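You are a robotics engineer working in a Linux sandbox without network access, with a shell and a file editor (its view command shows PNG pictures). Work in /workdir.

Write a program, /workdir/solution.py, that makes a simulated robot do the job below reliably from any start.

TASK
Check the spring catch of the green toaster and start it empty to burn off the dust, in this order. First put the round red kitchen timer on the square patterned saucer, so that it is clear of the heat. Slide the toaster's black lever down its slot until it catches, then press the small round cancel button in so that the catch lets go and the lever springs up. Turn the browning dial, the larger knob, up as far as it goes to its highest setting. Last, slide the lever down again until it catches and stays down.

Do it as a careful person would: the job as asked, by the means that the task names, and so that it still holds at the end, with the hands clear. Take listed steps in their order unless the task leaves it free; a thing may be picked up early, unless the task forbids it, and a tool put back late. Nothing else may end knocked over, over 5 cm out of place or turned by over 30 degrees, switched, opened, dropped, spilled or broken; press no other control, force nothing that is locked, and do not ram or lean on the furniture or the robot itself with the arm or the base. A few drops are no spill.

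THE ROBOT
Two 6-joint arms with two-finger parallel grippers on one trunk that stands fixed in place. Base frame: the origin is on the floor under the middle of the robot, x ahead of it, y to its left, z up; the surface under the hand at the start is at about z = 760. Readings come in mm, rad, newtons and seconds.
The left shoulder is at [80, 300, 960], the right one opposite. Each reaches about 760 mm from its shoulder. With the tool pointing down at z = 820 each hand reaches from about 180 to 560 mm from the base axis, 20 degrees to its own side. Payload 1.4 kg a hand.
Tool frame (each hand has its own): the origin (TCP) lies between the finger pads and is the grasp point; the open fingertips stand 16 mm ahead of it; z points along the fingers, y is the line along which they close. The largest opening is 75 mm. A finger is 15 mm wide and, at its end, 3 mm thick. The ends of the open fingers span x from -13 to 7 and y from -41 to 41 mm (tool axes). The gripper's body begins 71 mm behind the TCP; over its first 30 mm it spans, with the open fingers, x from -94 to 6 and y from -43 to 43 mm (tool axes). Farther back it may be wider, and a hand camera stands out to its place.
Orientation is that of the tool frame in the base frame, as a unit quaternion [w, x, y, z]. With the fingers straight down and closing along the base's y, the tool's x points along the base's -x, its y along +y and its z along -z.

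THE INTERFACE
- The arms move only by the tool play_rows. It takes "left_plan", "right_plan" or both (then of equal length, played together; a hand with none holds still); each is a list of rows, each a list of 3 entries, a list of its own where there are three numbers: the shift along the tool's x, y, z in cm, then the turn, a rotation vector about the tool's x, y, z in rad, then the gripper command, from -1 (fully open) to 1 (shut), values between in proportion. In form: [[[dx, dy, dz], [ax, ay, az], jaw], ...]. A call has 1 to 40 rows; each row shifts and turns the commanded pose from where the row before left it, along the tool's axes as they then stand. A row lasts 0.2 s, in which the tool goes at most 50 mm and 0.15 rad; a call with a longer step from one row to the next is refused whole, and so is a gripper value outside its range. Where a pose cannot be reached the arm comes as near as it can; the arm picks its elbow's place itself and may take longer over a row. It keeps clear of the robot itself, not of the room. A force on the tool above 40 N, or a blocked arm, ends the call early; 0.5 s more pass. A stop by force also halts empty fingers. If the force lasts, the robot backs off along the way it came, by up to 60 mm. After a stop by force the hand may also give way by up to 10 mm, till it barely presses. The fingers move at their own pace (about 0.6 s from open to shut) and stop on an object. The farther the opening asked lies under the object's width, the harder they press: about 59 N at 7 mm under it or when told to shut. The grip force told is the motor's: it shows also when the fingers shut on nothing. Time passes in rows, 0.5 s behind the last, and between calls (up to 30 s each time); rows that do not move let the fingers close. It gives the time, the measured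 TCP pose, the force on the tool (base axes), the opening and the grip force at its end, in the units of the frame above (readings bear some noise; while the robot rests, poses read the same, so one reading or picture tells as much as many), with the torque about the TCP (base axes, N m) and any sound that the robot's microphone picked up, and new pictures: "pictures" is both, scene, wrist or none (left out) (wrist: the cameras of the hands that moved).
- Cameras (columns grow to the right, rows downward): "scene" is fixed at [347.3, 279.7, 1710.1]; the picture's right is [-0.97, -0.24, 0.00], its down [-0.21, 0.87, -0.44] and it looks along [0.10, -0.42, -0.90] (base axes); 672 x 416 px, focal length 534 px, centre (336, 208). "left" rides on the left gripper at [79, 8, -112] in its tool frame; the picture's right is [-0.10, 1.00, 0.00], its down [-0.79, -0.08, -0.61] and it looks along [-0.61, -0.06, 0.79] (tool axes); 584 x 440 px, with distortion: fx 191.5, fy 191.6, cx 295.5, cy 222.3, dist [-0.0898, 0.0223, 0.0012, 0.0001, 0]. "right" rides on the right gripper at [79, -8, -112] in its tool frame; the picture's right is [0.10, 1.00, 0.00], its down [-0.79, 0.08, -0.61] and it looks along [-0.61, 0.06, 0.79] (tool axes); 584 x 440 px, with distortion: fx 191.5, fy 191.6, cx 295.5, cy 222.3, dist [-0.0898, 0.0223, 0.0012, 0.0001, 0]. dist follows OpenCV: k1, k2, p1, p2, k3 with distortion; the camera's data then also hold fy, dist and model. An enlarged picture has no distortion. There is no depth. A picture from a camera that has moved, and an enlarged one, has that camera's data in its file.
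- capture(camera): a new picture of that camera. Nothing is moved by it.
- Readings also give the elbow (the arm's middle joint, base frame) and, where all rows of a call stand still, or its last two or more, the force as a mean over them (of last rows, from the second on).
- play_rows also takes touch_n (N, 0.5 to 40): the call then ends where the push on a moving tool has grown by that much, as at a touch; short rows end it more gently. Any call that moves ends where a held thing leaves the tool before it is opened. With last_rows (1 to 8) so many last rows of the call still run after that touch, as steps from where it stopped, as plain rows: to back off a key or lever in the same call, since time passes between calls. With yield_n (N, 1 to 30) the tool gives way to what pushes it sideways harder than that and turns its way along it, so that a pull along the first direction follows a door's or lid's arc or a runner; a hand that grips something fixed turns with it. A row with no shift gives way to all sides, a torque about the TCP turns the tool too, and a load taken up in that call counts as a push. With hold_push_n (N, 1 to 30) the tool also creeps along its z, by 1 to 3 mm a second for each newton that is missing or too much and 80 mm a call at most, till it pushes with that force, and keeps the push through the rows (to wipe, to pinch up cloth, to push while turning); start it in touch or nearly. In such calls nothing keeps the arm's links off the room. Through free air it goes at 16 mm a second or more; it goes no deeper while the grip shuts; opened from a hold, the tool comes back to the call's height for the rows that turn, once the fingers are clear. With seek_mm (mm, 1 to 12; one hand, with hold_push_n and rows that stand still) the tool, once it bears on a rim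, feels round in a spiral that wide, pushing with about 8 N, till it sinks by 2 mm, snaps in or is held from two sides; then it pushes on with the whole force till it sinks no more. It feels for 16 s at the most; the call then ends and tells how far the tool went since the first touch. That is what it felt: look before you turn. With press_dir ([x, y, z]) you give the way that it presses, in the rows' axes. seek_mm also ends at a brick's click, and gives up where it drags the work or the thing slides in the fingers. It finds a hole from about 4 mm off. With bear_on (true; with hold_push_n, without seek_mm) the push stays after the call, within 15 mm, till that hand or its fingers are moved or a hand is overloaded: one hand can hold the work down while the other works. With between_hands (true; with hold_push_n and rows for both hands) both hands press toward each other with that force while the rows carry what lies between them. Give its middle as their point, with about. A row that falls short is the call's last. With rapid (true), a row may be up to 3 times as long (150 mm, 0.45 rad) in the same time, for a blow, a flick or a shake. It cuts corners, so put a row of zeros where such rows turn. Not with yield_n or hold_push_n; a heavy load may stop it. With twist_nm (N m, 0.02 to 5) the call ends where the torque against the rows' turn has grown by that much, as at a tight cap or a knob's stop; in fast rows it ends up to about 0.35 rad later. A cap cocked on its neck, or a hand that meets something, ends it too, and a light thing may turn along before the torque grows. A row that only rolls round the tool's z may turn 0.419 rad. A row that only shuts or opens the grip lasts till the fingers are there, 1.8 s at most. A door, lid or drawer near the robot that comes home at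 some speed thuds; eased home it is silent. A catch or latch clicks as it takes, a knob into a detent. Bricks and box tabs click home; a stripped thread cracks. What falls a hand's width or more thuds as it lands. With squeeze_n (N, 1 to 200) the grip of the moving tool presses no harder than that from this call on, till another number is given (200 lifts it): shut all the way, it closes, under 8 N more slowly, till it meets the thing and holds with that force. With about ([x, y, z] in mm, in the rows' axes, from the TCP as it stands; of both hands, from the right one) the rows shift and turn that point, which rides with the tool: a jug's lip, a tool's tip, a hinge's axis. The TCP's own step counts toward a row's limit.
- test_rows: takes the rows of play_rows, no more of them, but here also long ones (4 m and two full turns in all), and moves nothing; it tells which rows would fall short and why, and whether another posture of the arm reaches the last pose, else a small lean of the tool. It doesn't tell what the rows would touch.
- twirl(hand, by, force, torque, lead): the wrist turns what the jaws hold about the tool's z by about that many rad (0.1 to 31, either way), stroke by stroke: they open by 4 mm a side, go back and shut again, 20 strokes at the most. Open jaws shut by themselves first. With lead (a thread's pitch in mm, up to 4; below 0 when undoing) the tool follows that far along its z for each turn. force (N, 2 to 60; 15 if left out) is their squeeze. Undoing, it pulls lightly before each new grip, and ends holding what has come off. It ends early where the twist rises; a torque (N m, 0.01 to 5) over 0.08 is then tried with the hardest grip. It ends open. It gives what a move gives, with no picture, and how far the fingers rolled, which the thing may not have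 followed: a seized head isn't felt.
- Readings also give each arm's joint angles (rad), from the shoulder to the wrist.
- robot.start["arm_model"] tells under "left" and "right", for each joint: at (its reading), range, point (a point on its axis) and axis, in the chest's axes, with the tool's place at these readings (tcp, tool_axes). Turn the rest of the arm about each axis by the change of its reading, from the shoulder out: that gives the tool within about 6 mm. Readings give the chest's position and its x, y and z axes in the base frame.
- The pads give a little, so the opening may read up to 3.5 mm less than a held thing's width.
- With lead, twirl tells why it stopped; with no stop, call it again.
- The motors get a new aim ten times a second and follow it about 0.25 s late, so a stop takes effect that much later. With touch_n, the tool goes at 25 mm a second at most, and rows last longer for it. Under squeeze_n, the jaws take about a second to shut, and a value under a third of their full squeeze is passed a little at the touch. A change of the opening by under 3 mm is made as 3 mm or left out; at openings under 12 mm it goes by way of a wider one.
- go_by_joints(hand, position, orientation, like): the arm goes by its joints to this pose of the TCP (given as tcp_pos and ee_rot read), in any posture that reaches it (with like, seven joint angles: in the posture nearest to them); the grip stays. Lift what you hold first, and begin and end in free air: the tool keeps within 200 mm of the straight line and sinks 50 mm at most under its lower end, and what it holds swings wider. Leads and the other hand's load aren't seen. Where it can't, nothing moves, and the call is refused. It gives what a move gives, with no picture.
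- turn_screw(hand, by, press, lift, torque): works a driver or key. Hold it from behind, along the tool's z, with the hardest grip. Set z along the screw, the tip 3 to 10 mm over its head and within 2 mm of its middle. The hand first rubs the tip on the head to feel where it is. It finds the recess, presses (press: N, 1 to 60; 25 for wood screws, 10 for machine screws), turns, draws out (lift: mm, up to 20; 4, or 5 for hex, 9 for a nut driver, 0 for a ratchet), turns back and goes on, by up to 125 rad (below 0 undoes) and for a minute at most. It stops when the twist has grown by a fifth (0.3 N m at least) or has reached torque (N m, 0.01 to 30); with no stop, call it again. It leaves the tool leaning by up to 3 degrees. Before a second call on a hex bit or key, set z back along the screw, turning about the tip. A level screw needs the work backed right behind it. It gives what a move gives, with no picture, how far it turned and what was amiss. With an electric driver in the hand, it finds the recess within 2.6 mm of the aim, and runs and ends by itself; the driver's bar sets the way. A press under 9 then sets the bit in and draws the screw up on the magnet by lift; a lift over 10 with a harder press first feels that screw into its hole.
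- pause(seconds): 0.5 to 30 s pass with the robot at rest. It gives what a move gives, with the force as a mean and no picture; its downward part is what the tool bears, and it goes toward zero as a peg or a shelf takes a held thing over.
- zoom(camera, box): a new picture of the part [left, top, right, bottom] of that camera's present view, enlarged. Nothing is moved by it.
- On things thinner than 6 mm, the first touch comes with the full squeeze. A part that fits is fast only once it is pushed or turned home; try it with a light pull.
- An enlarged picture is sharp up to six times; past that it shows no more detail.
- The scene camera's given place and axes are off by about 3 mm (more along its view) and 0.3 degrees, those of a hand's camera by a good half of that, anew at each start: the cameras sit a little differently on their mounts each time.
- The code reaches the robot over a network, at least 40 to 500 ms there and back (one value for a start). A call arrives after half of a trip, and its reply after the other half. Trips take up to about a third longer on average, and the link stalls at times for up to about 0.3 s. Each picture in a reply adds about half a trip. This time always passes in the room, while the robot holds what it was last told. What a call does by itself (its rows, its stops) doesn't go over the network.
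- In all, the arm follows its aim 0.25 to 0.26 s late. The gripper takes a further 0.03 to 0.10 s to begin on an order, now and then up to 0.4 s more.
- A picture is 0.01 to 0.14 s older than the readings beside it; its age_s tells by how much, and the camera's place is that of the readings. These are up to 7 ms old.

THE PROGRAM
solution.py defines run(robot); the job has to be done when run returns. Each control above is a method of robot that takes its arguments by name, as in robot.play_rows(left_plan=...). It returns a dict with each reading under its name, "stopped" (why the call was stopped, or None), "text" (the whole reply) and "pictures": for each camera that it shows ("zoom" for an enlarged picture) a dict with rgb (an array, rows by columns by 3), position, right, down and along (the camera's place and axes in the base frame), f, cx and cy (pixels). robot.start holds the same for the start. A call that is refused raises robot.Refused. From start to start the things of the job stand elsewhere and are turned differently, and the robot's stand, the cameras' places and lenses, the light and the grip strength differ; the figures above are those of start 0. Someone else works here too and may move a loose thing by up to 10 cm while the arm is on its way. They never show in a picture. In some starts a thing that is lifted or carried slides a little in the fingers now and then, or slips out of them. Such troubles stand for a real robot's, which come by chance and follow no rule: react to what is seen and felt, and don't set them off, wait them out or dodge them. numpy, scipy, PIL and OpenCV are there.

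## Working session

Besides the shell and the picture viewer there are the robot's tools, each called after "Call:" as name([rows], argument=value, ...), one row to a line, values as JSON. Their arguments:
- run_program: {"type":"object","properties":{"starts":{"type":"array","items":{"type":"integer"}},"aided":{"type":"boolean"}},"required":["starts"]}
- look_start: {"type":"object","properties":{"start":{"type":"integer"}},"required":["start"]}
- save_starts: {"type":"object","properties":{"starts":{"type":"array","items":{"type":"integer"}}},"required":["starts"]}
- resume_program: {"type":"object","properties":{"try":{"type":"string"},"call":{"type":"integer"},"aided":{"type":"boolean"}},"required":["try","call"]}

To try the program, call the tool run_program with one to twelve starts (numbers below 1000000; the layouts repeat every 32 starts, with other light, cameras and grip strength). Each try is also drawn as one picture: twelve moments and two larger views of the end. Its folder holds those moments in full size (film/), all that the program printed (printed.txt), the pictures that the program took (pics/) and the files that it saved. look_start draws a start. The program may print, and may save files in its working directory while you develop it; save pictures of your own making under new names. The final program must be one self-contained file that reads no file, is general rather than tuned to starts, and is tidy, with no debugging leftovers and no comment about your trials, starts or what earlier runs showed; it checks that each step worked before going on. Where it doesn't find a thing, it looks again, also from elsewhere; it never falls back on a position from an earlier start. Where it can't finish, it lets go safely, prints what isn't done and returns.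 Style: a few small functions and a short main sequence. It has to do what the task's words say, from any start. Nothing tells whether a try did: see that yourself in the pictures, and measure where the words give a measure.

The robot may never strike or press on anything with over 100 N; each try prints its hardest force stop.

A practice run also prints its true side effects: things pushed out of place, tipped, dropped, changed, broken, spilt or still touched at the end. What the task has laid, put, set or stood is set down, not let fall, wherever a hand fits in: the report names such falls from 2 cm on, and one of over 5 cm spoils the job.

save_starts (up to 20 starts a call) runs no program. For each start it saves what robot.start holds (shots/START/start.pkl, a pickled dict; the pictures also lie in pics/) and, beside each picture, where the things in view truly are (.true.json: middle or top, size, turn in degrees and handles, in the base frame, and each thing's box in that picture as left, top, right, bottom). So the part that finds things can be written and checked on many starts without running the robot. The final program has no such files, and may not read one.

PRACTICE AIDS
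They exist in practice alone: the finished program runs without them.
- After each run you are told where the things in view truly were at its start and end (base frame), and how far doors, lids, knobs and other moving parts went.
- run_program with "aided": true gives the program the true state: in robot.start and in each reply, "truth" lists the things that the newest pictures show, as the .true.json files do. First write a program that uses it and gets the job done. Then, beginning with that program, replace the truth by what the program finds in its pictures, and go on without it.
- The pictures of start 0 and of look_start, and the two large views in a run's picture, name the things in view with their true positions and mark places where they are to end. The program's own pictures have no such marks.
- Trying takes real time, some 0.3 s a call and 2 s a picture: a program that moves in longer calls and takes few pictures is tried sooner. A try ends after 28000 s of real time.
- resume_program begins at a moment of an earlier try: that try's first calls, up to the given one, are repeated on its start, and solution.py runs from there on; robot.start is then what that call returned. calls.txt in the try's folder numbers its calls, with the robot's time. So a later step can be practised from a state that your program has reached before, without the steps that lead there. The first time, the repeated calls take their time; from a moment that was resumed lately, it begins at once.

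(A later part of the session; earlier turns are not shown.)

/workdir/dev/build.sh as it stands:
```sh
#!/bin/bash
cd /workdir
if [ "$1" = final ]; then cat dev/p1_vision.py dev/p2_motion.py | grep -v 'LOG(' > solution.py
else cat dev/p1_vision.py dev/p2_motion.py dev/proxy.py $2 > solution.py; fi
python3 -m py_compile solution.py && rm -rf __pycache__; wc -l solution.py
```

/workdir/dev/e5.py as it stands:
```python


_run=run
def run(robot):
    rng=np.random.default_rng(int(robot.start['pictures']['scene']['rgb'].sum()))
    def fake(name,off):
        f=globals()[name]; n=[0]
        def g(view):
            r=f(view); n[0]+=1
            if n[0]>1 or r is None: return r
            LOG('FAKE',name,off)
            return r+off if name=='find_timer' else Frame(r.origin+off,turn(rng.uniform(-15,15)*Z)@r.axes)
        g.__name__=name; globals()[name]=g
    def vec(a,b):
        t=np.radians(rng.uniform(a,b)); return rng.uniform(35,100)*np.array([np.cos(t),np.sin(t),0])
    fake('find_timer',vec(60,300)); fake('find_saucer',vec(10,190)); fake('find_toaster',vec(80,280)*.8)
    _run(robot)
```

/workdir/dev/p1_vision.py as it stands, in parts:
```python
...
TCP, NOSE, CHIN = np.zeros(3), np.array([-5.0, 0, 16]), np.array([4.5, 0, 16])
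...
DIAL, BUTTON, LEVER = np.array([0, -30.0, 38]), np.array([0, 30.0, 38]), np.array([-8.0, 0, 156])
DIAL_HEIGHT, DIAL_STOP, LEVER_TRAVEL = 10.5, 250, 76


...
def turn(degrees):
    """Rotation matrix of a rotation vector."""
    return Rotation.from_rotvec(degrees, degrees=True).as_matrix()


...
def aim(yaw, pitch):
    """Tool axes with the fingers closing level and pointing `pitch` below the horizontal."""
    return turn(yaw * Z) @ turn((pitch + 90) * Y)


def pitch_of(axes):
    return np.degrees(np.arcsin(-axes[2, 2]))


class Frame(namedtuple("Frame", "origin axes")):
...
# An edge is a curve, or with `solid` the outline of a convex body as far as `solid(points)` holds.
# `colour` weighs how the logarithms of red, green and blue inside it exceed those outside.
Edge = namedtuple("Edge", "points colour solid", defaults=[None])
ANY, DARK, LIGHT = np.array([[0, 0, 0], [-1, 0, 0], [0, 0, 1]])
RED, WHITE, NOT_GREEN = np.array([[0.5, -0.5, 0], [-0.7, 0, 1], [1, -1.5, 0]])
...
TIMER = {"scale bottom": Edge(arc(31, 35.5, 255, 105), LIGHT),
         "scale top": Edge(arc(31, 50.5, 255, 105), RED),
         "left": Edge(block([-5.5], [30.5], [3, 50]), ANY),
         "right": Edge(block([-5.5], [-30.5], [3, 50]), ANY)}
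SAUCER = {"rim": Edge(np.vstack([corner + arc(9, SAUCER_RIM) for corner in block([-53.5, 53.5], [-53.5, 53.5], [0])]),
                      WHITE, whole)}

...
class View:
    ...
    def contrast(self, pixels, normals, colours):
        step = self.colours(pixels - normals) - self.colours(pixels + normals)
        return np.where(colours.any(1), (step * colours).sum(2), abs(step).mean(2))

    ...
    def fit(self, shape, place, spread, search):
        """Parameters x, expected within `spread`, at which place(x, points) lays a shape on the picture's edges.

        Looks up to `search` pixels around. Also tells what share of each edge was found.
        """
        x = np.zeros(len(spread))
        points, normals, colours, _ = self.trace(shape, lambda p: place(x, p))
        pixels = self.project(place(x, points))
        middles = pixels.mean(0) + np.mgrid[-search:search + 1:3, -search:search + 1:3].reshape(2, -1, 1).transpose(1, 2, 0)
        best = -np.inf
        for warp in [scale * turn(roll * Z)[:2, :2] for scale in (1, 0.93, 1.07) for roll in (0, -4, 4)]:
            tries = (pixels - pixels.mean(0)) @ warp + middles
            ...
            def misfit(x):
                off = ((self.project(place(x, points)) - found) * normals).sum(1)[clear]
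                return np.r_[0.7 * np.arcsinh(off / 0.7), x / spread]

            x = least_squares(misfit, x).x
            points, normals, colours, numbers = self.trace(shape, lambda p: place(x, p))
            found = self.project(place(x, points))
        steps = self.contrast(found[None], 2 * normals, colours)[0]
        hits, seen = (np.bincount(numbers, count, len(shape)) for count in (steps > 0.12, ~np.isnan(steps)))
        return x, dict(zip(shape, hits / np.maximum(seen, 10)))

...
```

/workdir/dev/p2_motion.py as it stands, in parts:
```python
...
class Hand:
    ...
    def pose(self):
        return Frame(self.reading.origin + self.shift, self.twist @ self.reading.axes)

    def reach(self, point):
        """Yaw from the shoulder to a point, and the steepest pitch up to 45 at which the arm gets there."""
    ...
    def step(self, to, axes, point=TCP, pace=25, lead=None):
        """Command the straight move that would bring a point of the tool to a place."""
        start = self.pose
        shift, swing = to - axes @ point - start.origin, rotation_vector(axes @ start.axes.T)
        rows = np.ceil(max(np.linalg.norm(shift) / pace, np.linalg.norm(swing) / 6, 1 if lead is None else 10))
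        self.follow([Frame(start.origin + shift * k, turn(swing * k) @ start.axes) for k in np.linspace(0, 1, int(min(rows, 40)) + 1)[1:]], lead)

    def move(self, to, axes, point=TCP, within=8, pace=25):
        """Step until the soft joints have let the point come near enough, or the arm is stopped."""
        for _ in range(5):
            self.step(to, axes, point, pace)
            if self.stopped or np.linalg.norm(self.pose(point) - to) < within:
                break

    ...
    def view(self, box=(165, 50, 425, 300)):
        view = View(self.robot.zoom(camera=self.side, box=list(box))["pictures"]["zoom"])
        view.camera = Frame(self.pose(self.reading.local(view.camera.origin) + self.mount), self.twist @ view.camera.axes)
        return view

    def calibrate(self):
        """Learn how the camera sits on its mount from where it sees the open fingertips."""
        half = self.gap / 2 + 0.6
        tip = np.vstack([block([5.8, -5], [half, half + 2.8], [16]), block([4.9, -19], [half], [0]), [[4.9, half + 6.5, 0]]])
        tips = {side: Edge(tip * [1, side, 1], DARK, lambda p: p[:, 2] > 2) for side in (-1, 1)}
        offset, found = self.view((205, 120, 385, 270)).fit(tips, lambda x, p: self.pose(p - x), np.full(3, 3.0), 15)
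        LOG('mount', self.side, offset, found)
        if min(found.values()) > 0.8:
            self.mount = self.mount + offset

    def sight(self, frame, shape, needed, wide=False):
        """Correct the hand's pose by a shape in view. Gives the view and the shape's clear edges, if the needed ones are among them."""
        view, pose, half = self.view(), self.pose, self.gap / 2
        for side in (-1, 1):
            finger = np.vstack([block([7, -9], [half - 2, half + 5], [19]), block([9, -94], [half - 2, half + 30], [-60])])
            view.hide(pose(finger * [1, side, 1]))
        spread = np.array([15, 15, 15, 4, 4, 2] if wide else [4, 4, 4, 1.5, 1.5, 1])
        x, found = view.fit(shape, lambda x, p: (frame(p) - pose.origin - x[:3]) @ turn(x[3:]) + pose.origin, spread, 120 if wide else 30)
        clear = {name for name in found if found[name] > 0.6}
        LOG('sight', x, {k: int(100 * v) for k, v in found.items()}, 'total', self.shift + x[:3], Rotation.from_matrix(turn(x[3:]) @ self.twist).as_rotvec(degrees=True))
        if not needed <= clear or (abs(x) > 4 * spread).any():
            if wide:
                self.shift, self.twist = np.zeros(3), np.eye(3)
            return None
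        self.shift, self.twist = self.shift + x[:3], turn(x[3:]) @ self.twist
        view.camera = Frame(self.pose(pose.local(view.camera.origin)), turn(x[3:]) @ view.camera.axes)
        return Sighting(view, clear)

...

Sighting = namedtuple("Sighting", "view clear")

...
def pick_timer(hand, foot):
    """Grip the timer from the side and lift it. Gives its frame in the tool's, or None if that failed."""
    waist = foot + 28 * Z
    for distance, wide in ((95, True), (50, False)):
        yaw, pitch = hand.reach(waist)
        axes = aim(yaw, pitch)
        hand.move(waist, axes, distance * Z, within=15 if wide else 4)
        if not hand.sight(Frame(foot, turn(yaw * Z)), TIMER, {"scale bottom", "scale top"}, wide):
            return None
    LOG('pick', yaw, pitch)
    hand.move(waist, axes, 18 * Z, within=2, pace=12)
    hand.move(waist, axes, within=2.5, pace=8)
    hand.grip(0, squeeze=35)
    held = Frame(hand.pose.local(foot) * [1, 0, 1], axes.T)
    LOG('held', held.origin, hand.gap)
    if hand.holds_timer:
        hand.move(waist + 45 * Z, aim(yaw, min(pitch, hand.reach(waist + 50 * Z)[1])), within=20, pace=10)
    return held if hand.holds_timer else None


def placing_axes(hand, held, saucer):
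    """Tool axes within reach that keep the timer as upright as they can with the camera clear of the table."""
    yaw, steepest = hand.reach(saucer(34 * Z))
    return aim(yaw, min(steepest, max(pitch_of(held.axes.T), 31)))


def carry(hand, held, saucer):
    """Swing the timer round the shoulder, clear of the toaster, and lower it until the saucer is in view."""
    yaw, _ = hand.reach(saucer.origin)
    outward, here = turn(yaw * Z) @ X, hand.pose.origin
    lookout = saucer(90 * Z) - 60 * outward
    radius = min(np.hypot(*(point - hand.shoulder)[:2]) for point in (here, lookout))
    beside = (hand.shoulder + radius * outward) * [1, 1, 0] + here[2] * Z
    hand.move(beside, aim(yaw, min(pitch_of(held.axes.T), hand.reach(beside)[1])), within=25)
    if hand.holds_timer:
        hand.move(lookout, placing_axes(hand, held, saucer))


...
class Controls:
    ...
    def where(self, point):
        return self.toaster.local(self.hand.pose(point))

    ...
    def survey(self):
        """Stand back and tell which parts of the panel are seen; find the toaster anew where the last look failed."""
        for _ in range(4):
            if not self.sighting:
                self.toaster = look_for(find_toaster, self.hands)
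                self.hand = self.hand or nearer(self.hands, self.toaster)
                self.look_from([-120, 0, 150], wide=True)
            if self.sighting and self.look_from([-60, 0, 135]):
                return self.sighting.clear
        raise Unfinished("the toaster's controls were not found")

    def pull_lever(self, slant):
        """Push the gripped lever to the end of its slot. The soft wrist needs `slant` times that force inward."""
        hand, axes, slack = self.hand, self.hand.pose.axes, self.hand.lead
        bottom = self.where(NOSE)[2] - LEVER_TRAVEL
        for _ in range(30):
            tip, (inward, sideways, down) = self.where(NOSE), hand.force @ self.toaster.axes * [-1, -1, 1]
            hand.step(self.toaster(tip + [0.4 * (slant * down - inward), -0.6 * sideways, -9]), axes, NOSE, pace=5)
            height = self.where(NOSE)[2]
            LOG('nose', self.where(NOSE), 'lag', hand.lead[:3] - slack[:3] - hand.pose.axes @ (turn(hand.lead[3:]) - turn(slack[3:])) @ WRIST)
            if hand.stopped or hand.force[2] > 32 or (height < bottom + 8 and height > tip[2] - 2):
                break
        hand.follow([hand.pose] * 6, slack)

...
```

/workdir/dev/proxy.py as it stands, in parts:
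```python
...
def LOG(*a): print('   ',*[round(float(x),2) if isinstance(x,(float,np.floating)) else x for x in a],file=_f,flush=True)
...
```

Call:
run_program(starts=[61,35,59], aided=true)

```text
start 61: the program ran to its end; ended at 846 s after 736 calls; force stops 0; side effects: none; picture: runs/022_start61/film.png
truly, at the start (base frame, mm): kitchen timer middle [593.0, -130.0, 967.0], turned 91.0 degrees; square patterned saucer middle [493.0, 74.0, 768.0], turned -78.0 degrees; toaster lever middle [661.0, -130.0, 886.0], slid to -0.0 (shut 0.0, open 76.0); toaster cancel button middle [555.0, -100.0, 798.0], slid to -0.0 (shut 0.0, open 2.0); toaster browning dial middle [552.0, -160.0, 798.0], turned to 100.0 degrees (shut 0.0, open 250.0); red napkin middle [470.0, 300.0, 760.0], its own corners [[580.0, 190.0, 760.0], [580.0, 410.0, 760.0], [360.0, 410.0, 760.0], [360.0, 190.0, 760.0]], 100% lying open; dial middle [592.0, -131.0, 997.0], turned to 0.0 degrees (shut 0.0, open 355.0); green napkin middle [471.0, -601.0, 762.0], its own corners [[524.0, -655.0, 760.0], [525.0, -654.0, 761.0], [524.0, -653.0, 761.0], [521.0, -655.0, 762.0]], 26% lying open; toaster middle [692.0, -130.0, 855.0], turned -90.0 degrees; pot of thyme middle [770.0, 290.0, 896.0], turned 77.0 degrees; water jug middle [708.0, -573.0, 840.0], turned -70.0 degrees
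truly, at the end (base frame, mm): kitchen timer middle [596.0, -130.0, 967.0], turned 91.0 degrees; square patterned saucer middle [493.0, 74.0, 768.0], turned -78.0 degrees; toaster lever middle [663.0, -129.0, 886.0], slid to -0.0 (shut 0.0, open 76.0); toaster cancel button middle [557.0, -98.0, 798.0], slid to -0.0 (shut 0.0, open 2.0); toaster browning dial middle [553.0, -158.0, 798.0], turned to 100.0 degrees (shut 0.0, open 250.0); dial middle [595.0, -130.0, 997.0], turned to 0.0 degrees (shut 0.0, open 355.0); red napkin middle [470.0, 300.0, 760.0], its own corners [[580.0, 190.0, 760.0], [580.0, 410.0, 760.0], [360.0, 410.0, 760.0], [360.0, 190.0, 760.0]], 100% lying open; toaster middle [694.0, -129.0, 855.0], turned -91.0 degrees; pot of thyme middle [770.0, 290.0, 896.0], turned 77.0 degrees
truly, parts that move: toaster lever slides from 0 (shut) to 76 (open) mm: -0 at the start, -0 to 76 on the way, -0 at the end; toaster cancel button slides from 0 (shut) to 2 (open) mm: -0 at the start, -0 to 1.9 on the way, -0 at the end; toaster browning dial turns from 0 (shut) to 250 (open) degrees: 100 at the start, 100 to 100 on the way, 100 at the end; dial turns from 0 (shut) to 355 (open) degrees: 0 at the start, 0 to 0 on the way, 0 at the end
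RES 0 travel 78.7 before 53.9 16.8 after 11.8 gap 33.8 
RES 1 travel 78.8 before 59.6 17.0 after 11.7 gap 33.5 
RES 2 travel 80.1 before 60.2 17.3 after 12.5 gap 33.8 
RES 0 travel 79.3 before 61.5 16.3 after 13.6 gap 33.5 
RES 1 travel 79.5 before 61.9 16.9 after 10.7 gap 33.5 
RES 2 travel 79.8 before 65.8 13.4 after 13.5 gap 33.8 
RES 0 travel 79.4 before 59.4 17.2 after 13.3 gap 33.5 
RES 1 travel 79.7 before 60.4 17.0 after 21.1 gap 33.8 
RES 2 travel 91.7 before 65.6 15.3 after 4.1 gap 27.0 stopped in row 2 (right hand): the held thing left the tool; the comma
RES 0 travel 77.3 before 53.6 16.6 after 6.4 gap 33.8 
RES 1 travel 79.5 before 62.4 16.9 after 11.5 gap 33.5 
RES 2 travel 73.7 before 64.2 15.2 after 11.4 gap 31.0 
RES 0 travel 78.6 before 56.9 16.9 after 12.4 gap 33.5 
RES 1 travel 79.4 before 60.6 17.9 after 8.7 gap 33.8 
RES 2 travel 90.7 before 65.1 16.5 after 4.7 gap 27.0 stopped in row 2 (right hand): the held thing left the tool; the comma
RES 0 travel 79.8 before 60.4 16.9 after 11.9 gap 33.5 
RES 1 travel 79.7 before 60.6 17.3 after 10.7 gap 33.5 
RES 2 travel 68.5 before 63.6 15.2 after 14.6 gap 33.8

start 35: the program ran to its end; ended at 792 s after 785 calls; force stops 1, the hardest at 42 N; side effects: none; picture: runs/022_start35/film.png
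truly, at the start (base frame, mm): kitchen timer middle [593.0, -80.0, 967.0], turned 91.0 degrees; square patterned saucer middle [620.0, 141.0, 768.0], turned -8.0 degrees; toaster lever middle [661.0, -80.0, 886.0], slid to -0.0 (shut 0.0, open 76.0); toaster cancel button middle [555.0, -50.0, 798.0], slid to -0.0 (shut 0.0, open 2.0); toaster browning dial middle [552.0, -110.0, 798.0], turned to 100.0 degrees (shut 0.0, open 250.0); red napkin middle [470.0, 350.0, 760.0], its own corners [[580.0, 240.0, 760.0], [580.0, 460.0, 760.0], [360.0, 460.0, 760.0], [360.0, 240.0, 760.0]], 100% lying open; green napkin middle [471.0, -551.0, 762.0], its own corners [[524.0, -605.0, 760.0], [525.0, -604.0, 761.0], [524.0, -603.0, 761.0], [521.0, -605.0, 762.0]], 26% lying open; dial middle [592.0, -81.0, 997.0], turned to 0.0 degrees (shut 0.0, open 355.0); toaster middle [692.0, -80.0, 855.0], turned -90.0 degrees; water jug middle [708.0, -523.0, 840.0], turned -70.0 degrees; pot of thyme middle [770.0, 340.0, 896.0], turned 77.0 degrees; table fork middle [481.0, -700.0, 761.0], turned 0.0 degrees
truly, at the end (base frame, mm): kitchen timer middle [596.0, -79.0, 967.0], turned 91.0 degrees; square patterned saucer middle [620.0, 141.0, 768.0], turned -8.0 degrees; toaster lever middle [664.0, -77.0, 886.0], slid to -0.0 (shut 0.0, open 76.0); toaster cancel button middle [559.0, -45.0, 798.0], slid to -0.0 (shut 0.0, open 2.0); toaster browning dial middle [554.0, -105.0, 798.0], turned to 100.0 degrees (shut 0.0, open 250.0); dial middle [595.0, -79.0, 997.0], turned to 0.0 degrees (shut 0.0, open 355.0); red napkin middle [470.0, 350.0, 760.0], its own corners [[580.0, 240.0, 760.0], [580.0, 460.0, 760.0], [360.0, 460.0, 760.0], [360.0, 240.0, 760.0]], 100% lying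 open; toaster middle [695.0, -78.0, 855.0], turned -91.0 degrees; pot of thyme middle [770.0, 340.0, 896.0], turned 77.0 degrees
truly, parts that move: toaster lever slides from 0 (shut) to 76 (open) mm: -0 at the start, -0 to 75.6 on the way, -0 at the end; toaster cancel button slides from 0 (shut) to 2 (open) mm: -0 at the start, -0 to 1.7 on the way, -0 at the end; toaster browning dial turns from 0 (shut) to 250 (open) degrees: 100 at the start, 100 to 100 on the way, 100 at the end; dial turns from 0 (shut) to 355 (open) degrees: 0 at the start, 0 to 0 on the way, 0 at the end
RES 0 travel 79.4 before 64.9 13.4 after 13.5 gap 33.6 
RES 1 travel 80.0 before 60.9 17.0 after 10.0 gap 33.8 
RES 2 travel 92.9 before 67.1 12.6 after 3.5 gap 26.9 stopped in row 2 (right hand): the held thing left the tool; the comma
RES 0 travel 75.4 before 59.9 16.5 after 1.1 gap 33.8 stopped in row 2 (right hand): the force on the tool passed its limit 
RES 1 travel 69.0 before 60.2 16.5 after 10.6 gap 33.6 
RES 2 travel 94.0 before 63.6 13.6 after 4.0 gap 26.9 stopped in row 2 (right hand): the held thing left the tool; the comma
RES 0 travel 80.9 before 60.9 17.0 after 12.8 gap 33.6 
RES 1 travel 69.4 before 58.1 17.7 after 9.6 gap 33.4 
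RES 2 travel 70.4 before 67.3 18.9 after 22.2 gap 32.0 
RES 0 travel 78.0 before 57.1 18.2 after 12.6 gap 33.4 
RES 1 travel 80.1 before 60.8 17.0 after 11.2 gap 33.6 
RES 2 travel 88.0 before 55.3 14.5 after 2.1 gap 27.1 stopped in row 2 (right hand): the held thing left the tool; the comma
RES 0 travel 79.3 before 58.8 17.7 after 13.2 gap 33.6 
RES 1 travel 78.7 before 59.7 16.9 after 11.8 gap 33.4 
RES 2 travel 95.0 before 61.6 14.8 after 2.4 gap 26.9 stopped in row 2 (right hand): the held thing left the tool; the comma
RES 0 travel 77.3 before 53.3 15.9 after 9.5 gap 33.6 
RES 1 travel 79.8 before 67.0 12.9 after 12.5 gap 33.6 
RES 2 travel 94.2 before 60.7 15.6 after 2.8 gap 26.9 stopped in row 2 (right hand): the held thing left the tool; the comma

start 59: the program ran to its end; ended at 768 s after 716 calls; force stops 4, the hardest at 48 N; side effects: none; picture: runs/022_start59/film.png
truly, at the start (base frame, mm): kitchen timer middle [593.0, -130.0, 967.0], turned 91.0 degrees; square patterned saucer middle [664.0, 90.0, 768.0], turned -100.0 degrees; toaster lever middle [661.0, -130.0, 886.0], slid to -0.0 (shut 0.0, open 76.0); toaster cancel button middle [555.0, -100.0, 798.0], slid to -0.0 (shut 0.0, open 2.0); toaster browning dial middle [552.0, -160.0, 798.0], turned to 100.0 degrees (shut 0.0, open 250.0); red napkin middle [470.0, 300.0, 760.0], its own corners [[580.0, 190.0, 760.0], [580.0, 410.0, 760.0], [360.0, 410.0, 760.0], [360.0, 190.0, 760.0]], 100% lying open; dial middle [592.0, -131.0, 997.0], turned to 0.0 degrees (shut 0.0, open 355.0); green napkin middle [471.0, -601.0, 762.0], its own corners [[524.0, -655.0, 760.0], [525.0, -654.0, 761.0], [524.0, -653.0, 761.0], [521.0, -655.0, 762.0]], 26% lying open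; toaster middle [692.0, -130.0, 855.0], turned -90.0 degrees; pot of thyme middle [770.0, 290.0, 896.0], turned 77.0 degrees; water jug middle [708.0, -573.0, 840.0], turned -70.0 degrees
truly, at the end (base frame, mm): kitchen timer middle [594.0, -132.0, 967.0], turned 91.0 degrees; square patterned saucer middle [664.0, 90.0, 768.0], turned -100.0 degrees; toaster lever middle [660.0, -130.0, 886.0], slid to -0.0 (shut 0.0, open 76.0); toaster cancel button middle [555.0, -101.0, 798.0], slid to -0.0 (shut 0.0, open 2.0); toaster browning dial middle [551.0, -161.0, 798.0], turned to 100.0 degrees (shut 0.0, open 250.0); red napkin middle [470.0, 300.0, 760.0], its own corners [[580.0, 190.0, 760.0], [580.0, 410.0, 760.0], [360.0, 410.0, 760.0], [360.0, 190.0, 760.0]], 100% lying open; dial middle [592.0, -132.0, 997.0], turned to 0.0 degrees (shut 0.0, open 355.0); toaster middle [692.0, -130.0, 855.0], turned -90.0 degrees; pot of thyme middle [770.0, 290.0, 896.0], turned 77.0 degrees
truly, parts that move: toaster lever slides from 0 (shut) to 76 (open) mm: -0 at the start, -0 to 75.7 on the way, -0 at the end; toaster cancel button slides from 0 (shut) to 2 (open) mm: -0 at the start, -0 to 1.5 on the way, -0 at the end; toaster browning dial turns from 0 (shut) to 250 (open) degrees: 100 at the start, 100 to 100 on the way, 100 at the end; dial turns from 0 (shut) to 355 (open) degrees: 0 at the start, 0 to 0 on the way, 0 at the end
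RES 0 travel 75.1 before 57.9 16.7 after 1.4 gap 33.6 stopped in row 2 (right hand): the force on the tool passed its limit 
RES 1 travel 79.4 before 61.8 17.6 after 9.8 gap 33.6 
RES 2 travel 80.8 before 56.2 16.9 after 10.2 gap 33.8 
RES 0 travel 78.7 before 57.4 16.6 after 12.0 gap 33.6 
RES 1 travel 78.3 before 60.7 17.1 after 9.1 gap 33.6 
RES 2 travel 84.7 before 60.9 15.1 after 9.6 gap 33.8 
RES 0 travel 75.1 before 59.5 18.2 after 1.0 gap 33.4 stopped in row 2 (right hand): the force on the tool passed its limit 
RES 1 travel 75.8 before 61.3 17.7 after 2.2 gap 33.6 stopped in row 1 (right hand): the force on the tool passed its limit 
RES 2 travel 85.2 before 60.8 17.1 after 10.3 gap 33.8 
RES 0 travel 70.5 before 54.2 17.5 after 8.8 gap 33.6 
RES 1 travel 79.1 before 59.5 16.9 after 14.2 gap 33.8 
RES 2 travel 86.0 before 61.3 16.5 after 10.6 gap 33.8 
RES 0 travel 78.3 before 57.8 18.1 after 14.0 gap 33.4 
RES 1 travel 78.7 before 63.1 15.7 after 11.0 gap 33.6 
RES 2 travel 78.8 before 56.2 17.6 after 12.8 gap 33.8 
RES 0 travel 75.4 before 59.1 17.3 after 1.9 gap 33.6 stopped in row 2 (right hand): the force on the tool passed its limit 
RES 1 travel 78.4 before 60.0 18.2 after 9.3 gap 33.4 
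RES 2 travel 81.5 before 55.7 15.9 after 6.5 gap 34.0
```

```bash
cd /workdir && for s in 61 35 59; do echo == $s; grep RES runs/022_start$s/printed.txt | sort -s -k2,2n | sed 's/the force on the tool passed its limit//'; done
```

```text
== 61
RES 0 travel 78.7 before 53.9 16.8 after 11.8 gap 33.8 
RES 0 travel 79.3 before 61.5 16.3 after 13.6 gap 33.5 
RES 0 travel 79.4 before 59.4 17.2 after 13.3 gap 33.5 
RES 0 travel 77.3 before 53.6 16.6 after 6.4 gap 33.8 
RES 0 travel 78.6 before 56.9 16.9 after 12.4 gap 33.5 
RES 0 travel 79.8 before 60.4 16.9 after 11.9 gap 33.5 
RES 1 travel 78.8 before 59.6 17.0 after 11.7 gap 33.5 
RES 1 travel 79.5 before 61.9 16.9 after 10.7 gap 33.5 
RES 1 travel 79.7 before 60.4 17.0 after 21.1 gap 33.8 
RES 1 travel 79.5 before 62.4 16.9 after 11.5 gap 33.5 
RES 1 travel 79.4 before 60.6 17.9 after 8.7 gap 33.8 
RES 1 travel 79.7 before 60.6 17.3 after 10.7 gap 33.5 
RES 2 travel 80.1 before 60.2 17.3 after 12.5 gap 33.8 
RES 2 travel 79.8 before 65.8 13.4 after 13.5 gap 33.8 
RES 2 travel 91.7 before 65.6 15.3 after 4.1 gap 27.0 stopped in row 2 (right hand): the held thing left the tool; the comma
RES 2 travel 73.7 before 64.2 15.2 after 11.4 gap 31.0 
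RES 2 travel 90.7 before 65.1 16.5 after 4.7 gap 27.0 stopped in row 2 (right hand): the held thing left the tool; the comma
RES 2 travel 68.5 before 63.6 15.2 after 14.6 gap 33.8 
== 35
RES 0 travel 79.4 before 64.9 13.4 after 13.5 gap 33.6 
RES 0 travel 75.4 before 59.9 16.5 after 1.1 gap 33.8 stopped in row 2 (right hand):  
RES 0 travel 80.9 before 60.9 17.0 after 12.8 gap 33.6 
RES 0 travel 78.0 before 57.1 18.2 after 12.6 gap 33.4 
RES 0 travel 79.3 before 58.8 17.7 after 13.2 gap 33.6 
RES 0 travel 77.3 before 53.3 15.9 after 9.5 gap 33.6 
RES 1 travel 80.0 before 60.9 17.0 after 10.0 gap 33.8 
RES 1 travel 69.0 before 60.2 16.5 after 10.6 gap 33.6 
RES 1 travel 69.4 before 58.1 17.7 after 9.6 gap 33.4 
RES 1 travel 80.1 before 60.8 17.0 after 11.2 gap 33.6 
RES 1 travel 78.7 before 59.7 16.9 after 11.8 gap 33.4 
RES 1 travel 79.8 before 67.0 12.9 after 12.5 gap 33.6 
RES 2 travel 92.9 before 67.1 12.6 after 3.5 gap 26.9 stopped in row 2 (right hand): the held thing left the tool; the comma
RES 2 travel 94.0 before 63.6 13.6 after 4.0 gap 26.9 stopped in row 2 (right hand): the held thing left the tool; the comma
RES 2 travel 70.4 before 67.3 18.9 after 22.2 gap 32.0 
RES 2 travel 88.0 before 55.3 14.5 after 2.1 gap 27.1 stopped in row 2 (right hand): the held thing left the tool; the comma
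RES 2 travel 95.0 before 61.6 14.8 after 2.4 gap 26.9 stopped in row 2 (right hand): the held thing left the tool; the comma
RES 2 travel 94.2 before 60.7 15.6 after 2.8 gap 26.9 stopped in row 2 (right hand): the held thing left the tool; the comma
== 59
RES 0 travel 75.1 before 57.9 16.7 after 1.4 gap 33.6 stopped in row 2 (right hand):  
RES 0 travel 78.7 before 57.4 16.6 after 12.0 gap 33.6 
RES 0 travel 75.1 before 59.5 18.2 after 1.0 gap 33.4 stopped in row 2 (right hand):  
RES 0 travel 70.5 before 54.2 17.5 after 8.8 gap 33.6 
RES 0 travel 78.3 before 57.8 18.1 after 14.0 gap 33.4 
RES 0 travel 75.4 before 59.1 17.3 after 1.9 gap 33.6 stopped in row 2 (right hand):  
RES 1 travel 79.4 before 61.8 17.6 after 9.8 gap 33.6 
RES 1 travel 78.3 before 60.7 17.1 after 9.1 gap 33.6 
RES 1 travel 75.8 before 61.3 17.7 after 2.2 gap 33.6 stopped in row 1 (right hand):  
RES 1 travel 79.1 before 59.5 16.9 after 14.2 gap 33.8 
RES 1 travel 78.7 before 63.1 15.7 after 11.0 gap 33.6 
RES 1 travel 78.4 before 60.0 18.2 after 9.3 gap 33.4 
RES 2 travel 80.8 before 56.2 16.9 after 10.2 gap 33.8 
RES 2 travel 84.7 before 60.9 15.1 after 9.6 gap 33.8 
RES 2 travel 85.2 before 60.8 17.1 after 10.3 gap 33.8 
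RES 2 travel 86.0 before 61.3 16.5 after 10.6 gap 33.8 
RES 2 travel 78.8 before 56.2 17.6 after 12.8 gap 33.8 
RES 2 travel 81.5 before 55.7 15.9 after 6.5 gap 34.0 
```

```bash
cd /workdir && python3 - <<'E'
def edit(p,pairs):
    s=open(p).read()
    for a,b in pairs:
        assert s.count(a)==1,(s.count(a),a); s=s.replace(a,b)
    open(p,'w').write(s)
edit('dev/p1_vision.py',[
('''# `colour` weighs how the logarithms of red, green and blue inside it exceed those outside.
Edge = namedtuple("Edge", "points colour solid", defaults=[None])''',
'''# `colour` weighs how the logarithms of red, green and blue inside it exceed those outside.
# It counts as seen where more than `share` of it shows that contrast.
Edge = namedtuple("Edge", "points colour solid share", defaults=[None, 0.6])'''),
('''                      WHITE, whole)}''','''                      WHITE, whole, share=0.85)}'''),
('''        Looks up to `search` pixels around. Also tells what share of each edge was found.''',
 '''        Looks up to `search` pixels around. Also gives the names of the edges that were seen.'''),
('''        hits, seen = (np.bincount(numbers, count, len(shape)) for count in (steps > 0.12, ~np.isnan(steps)))
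        return x, dict(zip(shape, hits / np.maximum(seen, 10)))''',
'''        hits, visible = (np.bincount(numbers, count, len(shape)) for count in (steps > 0.12, ~np.isnan(steps)))
        LOG('sight', x, {k: int(100 * v) for k, v in zip(shape, hits / np.maximum(visible, 10))})
        return x, {name for name, share in zip(shape, hits / np.maximum(visible, 10)) if share > shape[name].share}'''),
('''DIAL_HEIGHT, DIAL_STOP, LEVER_TRAVEL = 10.5, 250, 76
''','''DIAL_HEIGHT, DIAL_STOP, LEVER_TRAVEL, LEVER_CATCH = 10.5, 250, 76, 57
'''),
])
edit('dev/p2_motion.py',[
('''lambda p: p[:, 2] > 2) for side in (-1, 1)}
        offset, found = self''','''lambda p: p[:, 2] > 2, share=0.8) for side in (-1, 1)}
        offset, seen = self'''),
('''        LOG('mount', self.side, offset, found)
        if min(found.values()) > 0.8:
''','''        if len(seen) == 2:
'''),
('''Gives the view and the shape's clear edges, if the needed ones are among them."""''','''Gives the view and the edges seen, if the needed ones are among them."""'''),
('''        x, found = view.fit(''','''        x, seen = view.fit('''),
('''        clear = {name for name in found if found[name] > 0.6}
        LOG('sight', x, {k: int(100 * v) for k, v in found.items()}, 'total',''','''        LOG('total','''),
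('''if not needed <= clear or''','''if not needed <= seen or'''),
('''return Sighting(view, clear)''','''return Sighting(view, seen)'''),
('''"view clear")''','''"view seen")'''),
('''self.sighting.clear''','''self.sighting.seen'''),
('''    waist = foot + 28 * Z
    for distance, wide in ((95, True), (50, False)):
        yaw, pitch = hand.reach(waist)
        axes = aim(yaw, pitch)
        hand.move(waist, axes, distance * Z, within=15 if wide else 4)
        if not hand.sight(Frame(foot, turn(yaw * Z)), TIMER, {"scale bottom", "scale top"}, wide):
            return None
    LOG('pick', yaw, pitch)
''','''    waist = foot + 28 * Z
    yaw, pitch = hand.reach(waist)
    for distance, wide in ((95, True), (50, False)):
        hand.move(waist, aim(yaw, pitch), distance * Z, within=15 if wide else 4)
        if not hand.sight(Frame(foot, turn(yaw * Z)), TIMER, {"scale bottom", "scale top"}, wide):
            return None
        yaw, pitch = hand.reach(waist)
    axes = aim(yaw, pitch)
    LOG('pick', yaw, pitch)
'''),
('''    """Swing the timer round the shoulder, clear of the toaster, and lower it until the saucer is in view."""
    yaw, _ = hand.reach(saucer.origin)
    outward, here = turn(yaw * Z) @ X, hand.pose.origin
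    lookout = saucer(90 * Z) - 60 * outward
    radius = min(np.hypot(*(point - hand.shoulder)[:2]) for point in (here, lookout))
    beside = (hand.shoulder + radius * outward) * [1, 1, 0] + here[2] * Z
    hand.move(beside, aim(yaw, min(pitch_of(held.axes.T), hand.reach(beside)[1])), within=25)
    if hand.holds_timer:
        hand.move(lookout, placing_axes(hand, held, saucer))
''','''    """Swing the timer round the shoulder, clear of the toaster, and down toward the saucer. Tells whether that was seen."""
    hand.shift = hand.shift.clip(-25, 25)  # more than that is not the hand's error: the timer had been moved
    yaw, _ = hand.reach(saucer.origin)
    outward, here = turn(yaw * Z) @ X, hand.pose.origin
    far, near = (saucer.origin + height * (Z - 0.7 * outward) for height in (130, 90))
    radius = min(np.hypot(*(point - hand.shoulder)[:2]) for point in (here, far))
    beside = (hand.shoulder + radius * outward) * [1, 1, 0] + here[2] * Z
    hand.move(beside, aim(yaw, min(pitch_of(held.axes.T), hand.reach(beside)[1])), within=25)
    for lookout, wide in ((far, True), (near, False)):
        if not hand.holds_timer:
            return False
        hand.move(lookout, placing_axes(hand, held, saucer), within=15 if wide else 8)
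        if not hand.sight(saucer, SAUCER, {"rim"}, wide):
            return False
    return True
'''),
('''        carry(hand, held, saucer)
        if not hand.holds_timer or hand.sight(saucer, SAUCER, {"rim"}, wide=True):
            break
''','''        if carry(hand, held, saucer) or not hand.holds_timer:
            break
'''),
('''        """Push the gripped lever to the end of its slot. The soft wrist needs `slant` times that force inward."""
        hand, axes, slack = self.hand, self.hand.pose.axes, self.hand.lead
        bottom = self.where(NOSE)[2] - LEVER_TRAVEL
        for _ in range(30):
            tip, (inward, sideways, down) = self.where(NOSE), hand.force @ self.toaster.axes * [-1, -1, 1]
            hand.step(self.toaster(tip + [0.4 * (slant * down - inward), -0.6 * sideways, -9]), axes, NOSE, pace=5)
            height = self.where(NOSE)[2]
''','''        """Push the gripped lever to the end of its slot, gently where it snaps into the catch.

        The soft wrist keeps its aim only if it also pushes inward, with `slant` times that force.
        """
        hand, axes, slack = self.hand, self.hand.pose.axes, self.hand.lead
        top = self.where(NOSE)[2]
        for _ in range(40):
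            tip, (inward, sideways, down) = self.where(NOSE), hand.force @ self.toaster.axes * [-1, -1, 1]
            stride = 3.5 if abs(top - tip[2] - LEVER_CATCH) < 9 else 9
            hand.step(self.toaster(tip + [0.4 * (slant * down - inward), -0.6 * sideways, -stride]), axes, NOSE, pace=5)
            height = self.where(NOSE)[2]
'''),
('''(height < bottom + 8 and height > tip[2] - 2)''','''(top - height > LEVER_TRAVEL - 8 and tip[2] - height < 2)'''),
])
E
dev/build.sh dev dev/e5.py
```

```text
639 solution.py
```

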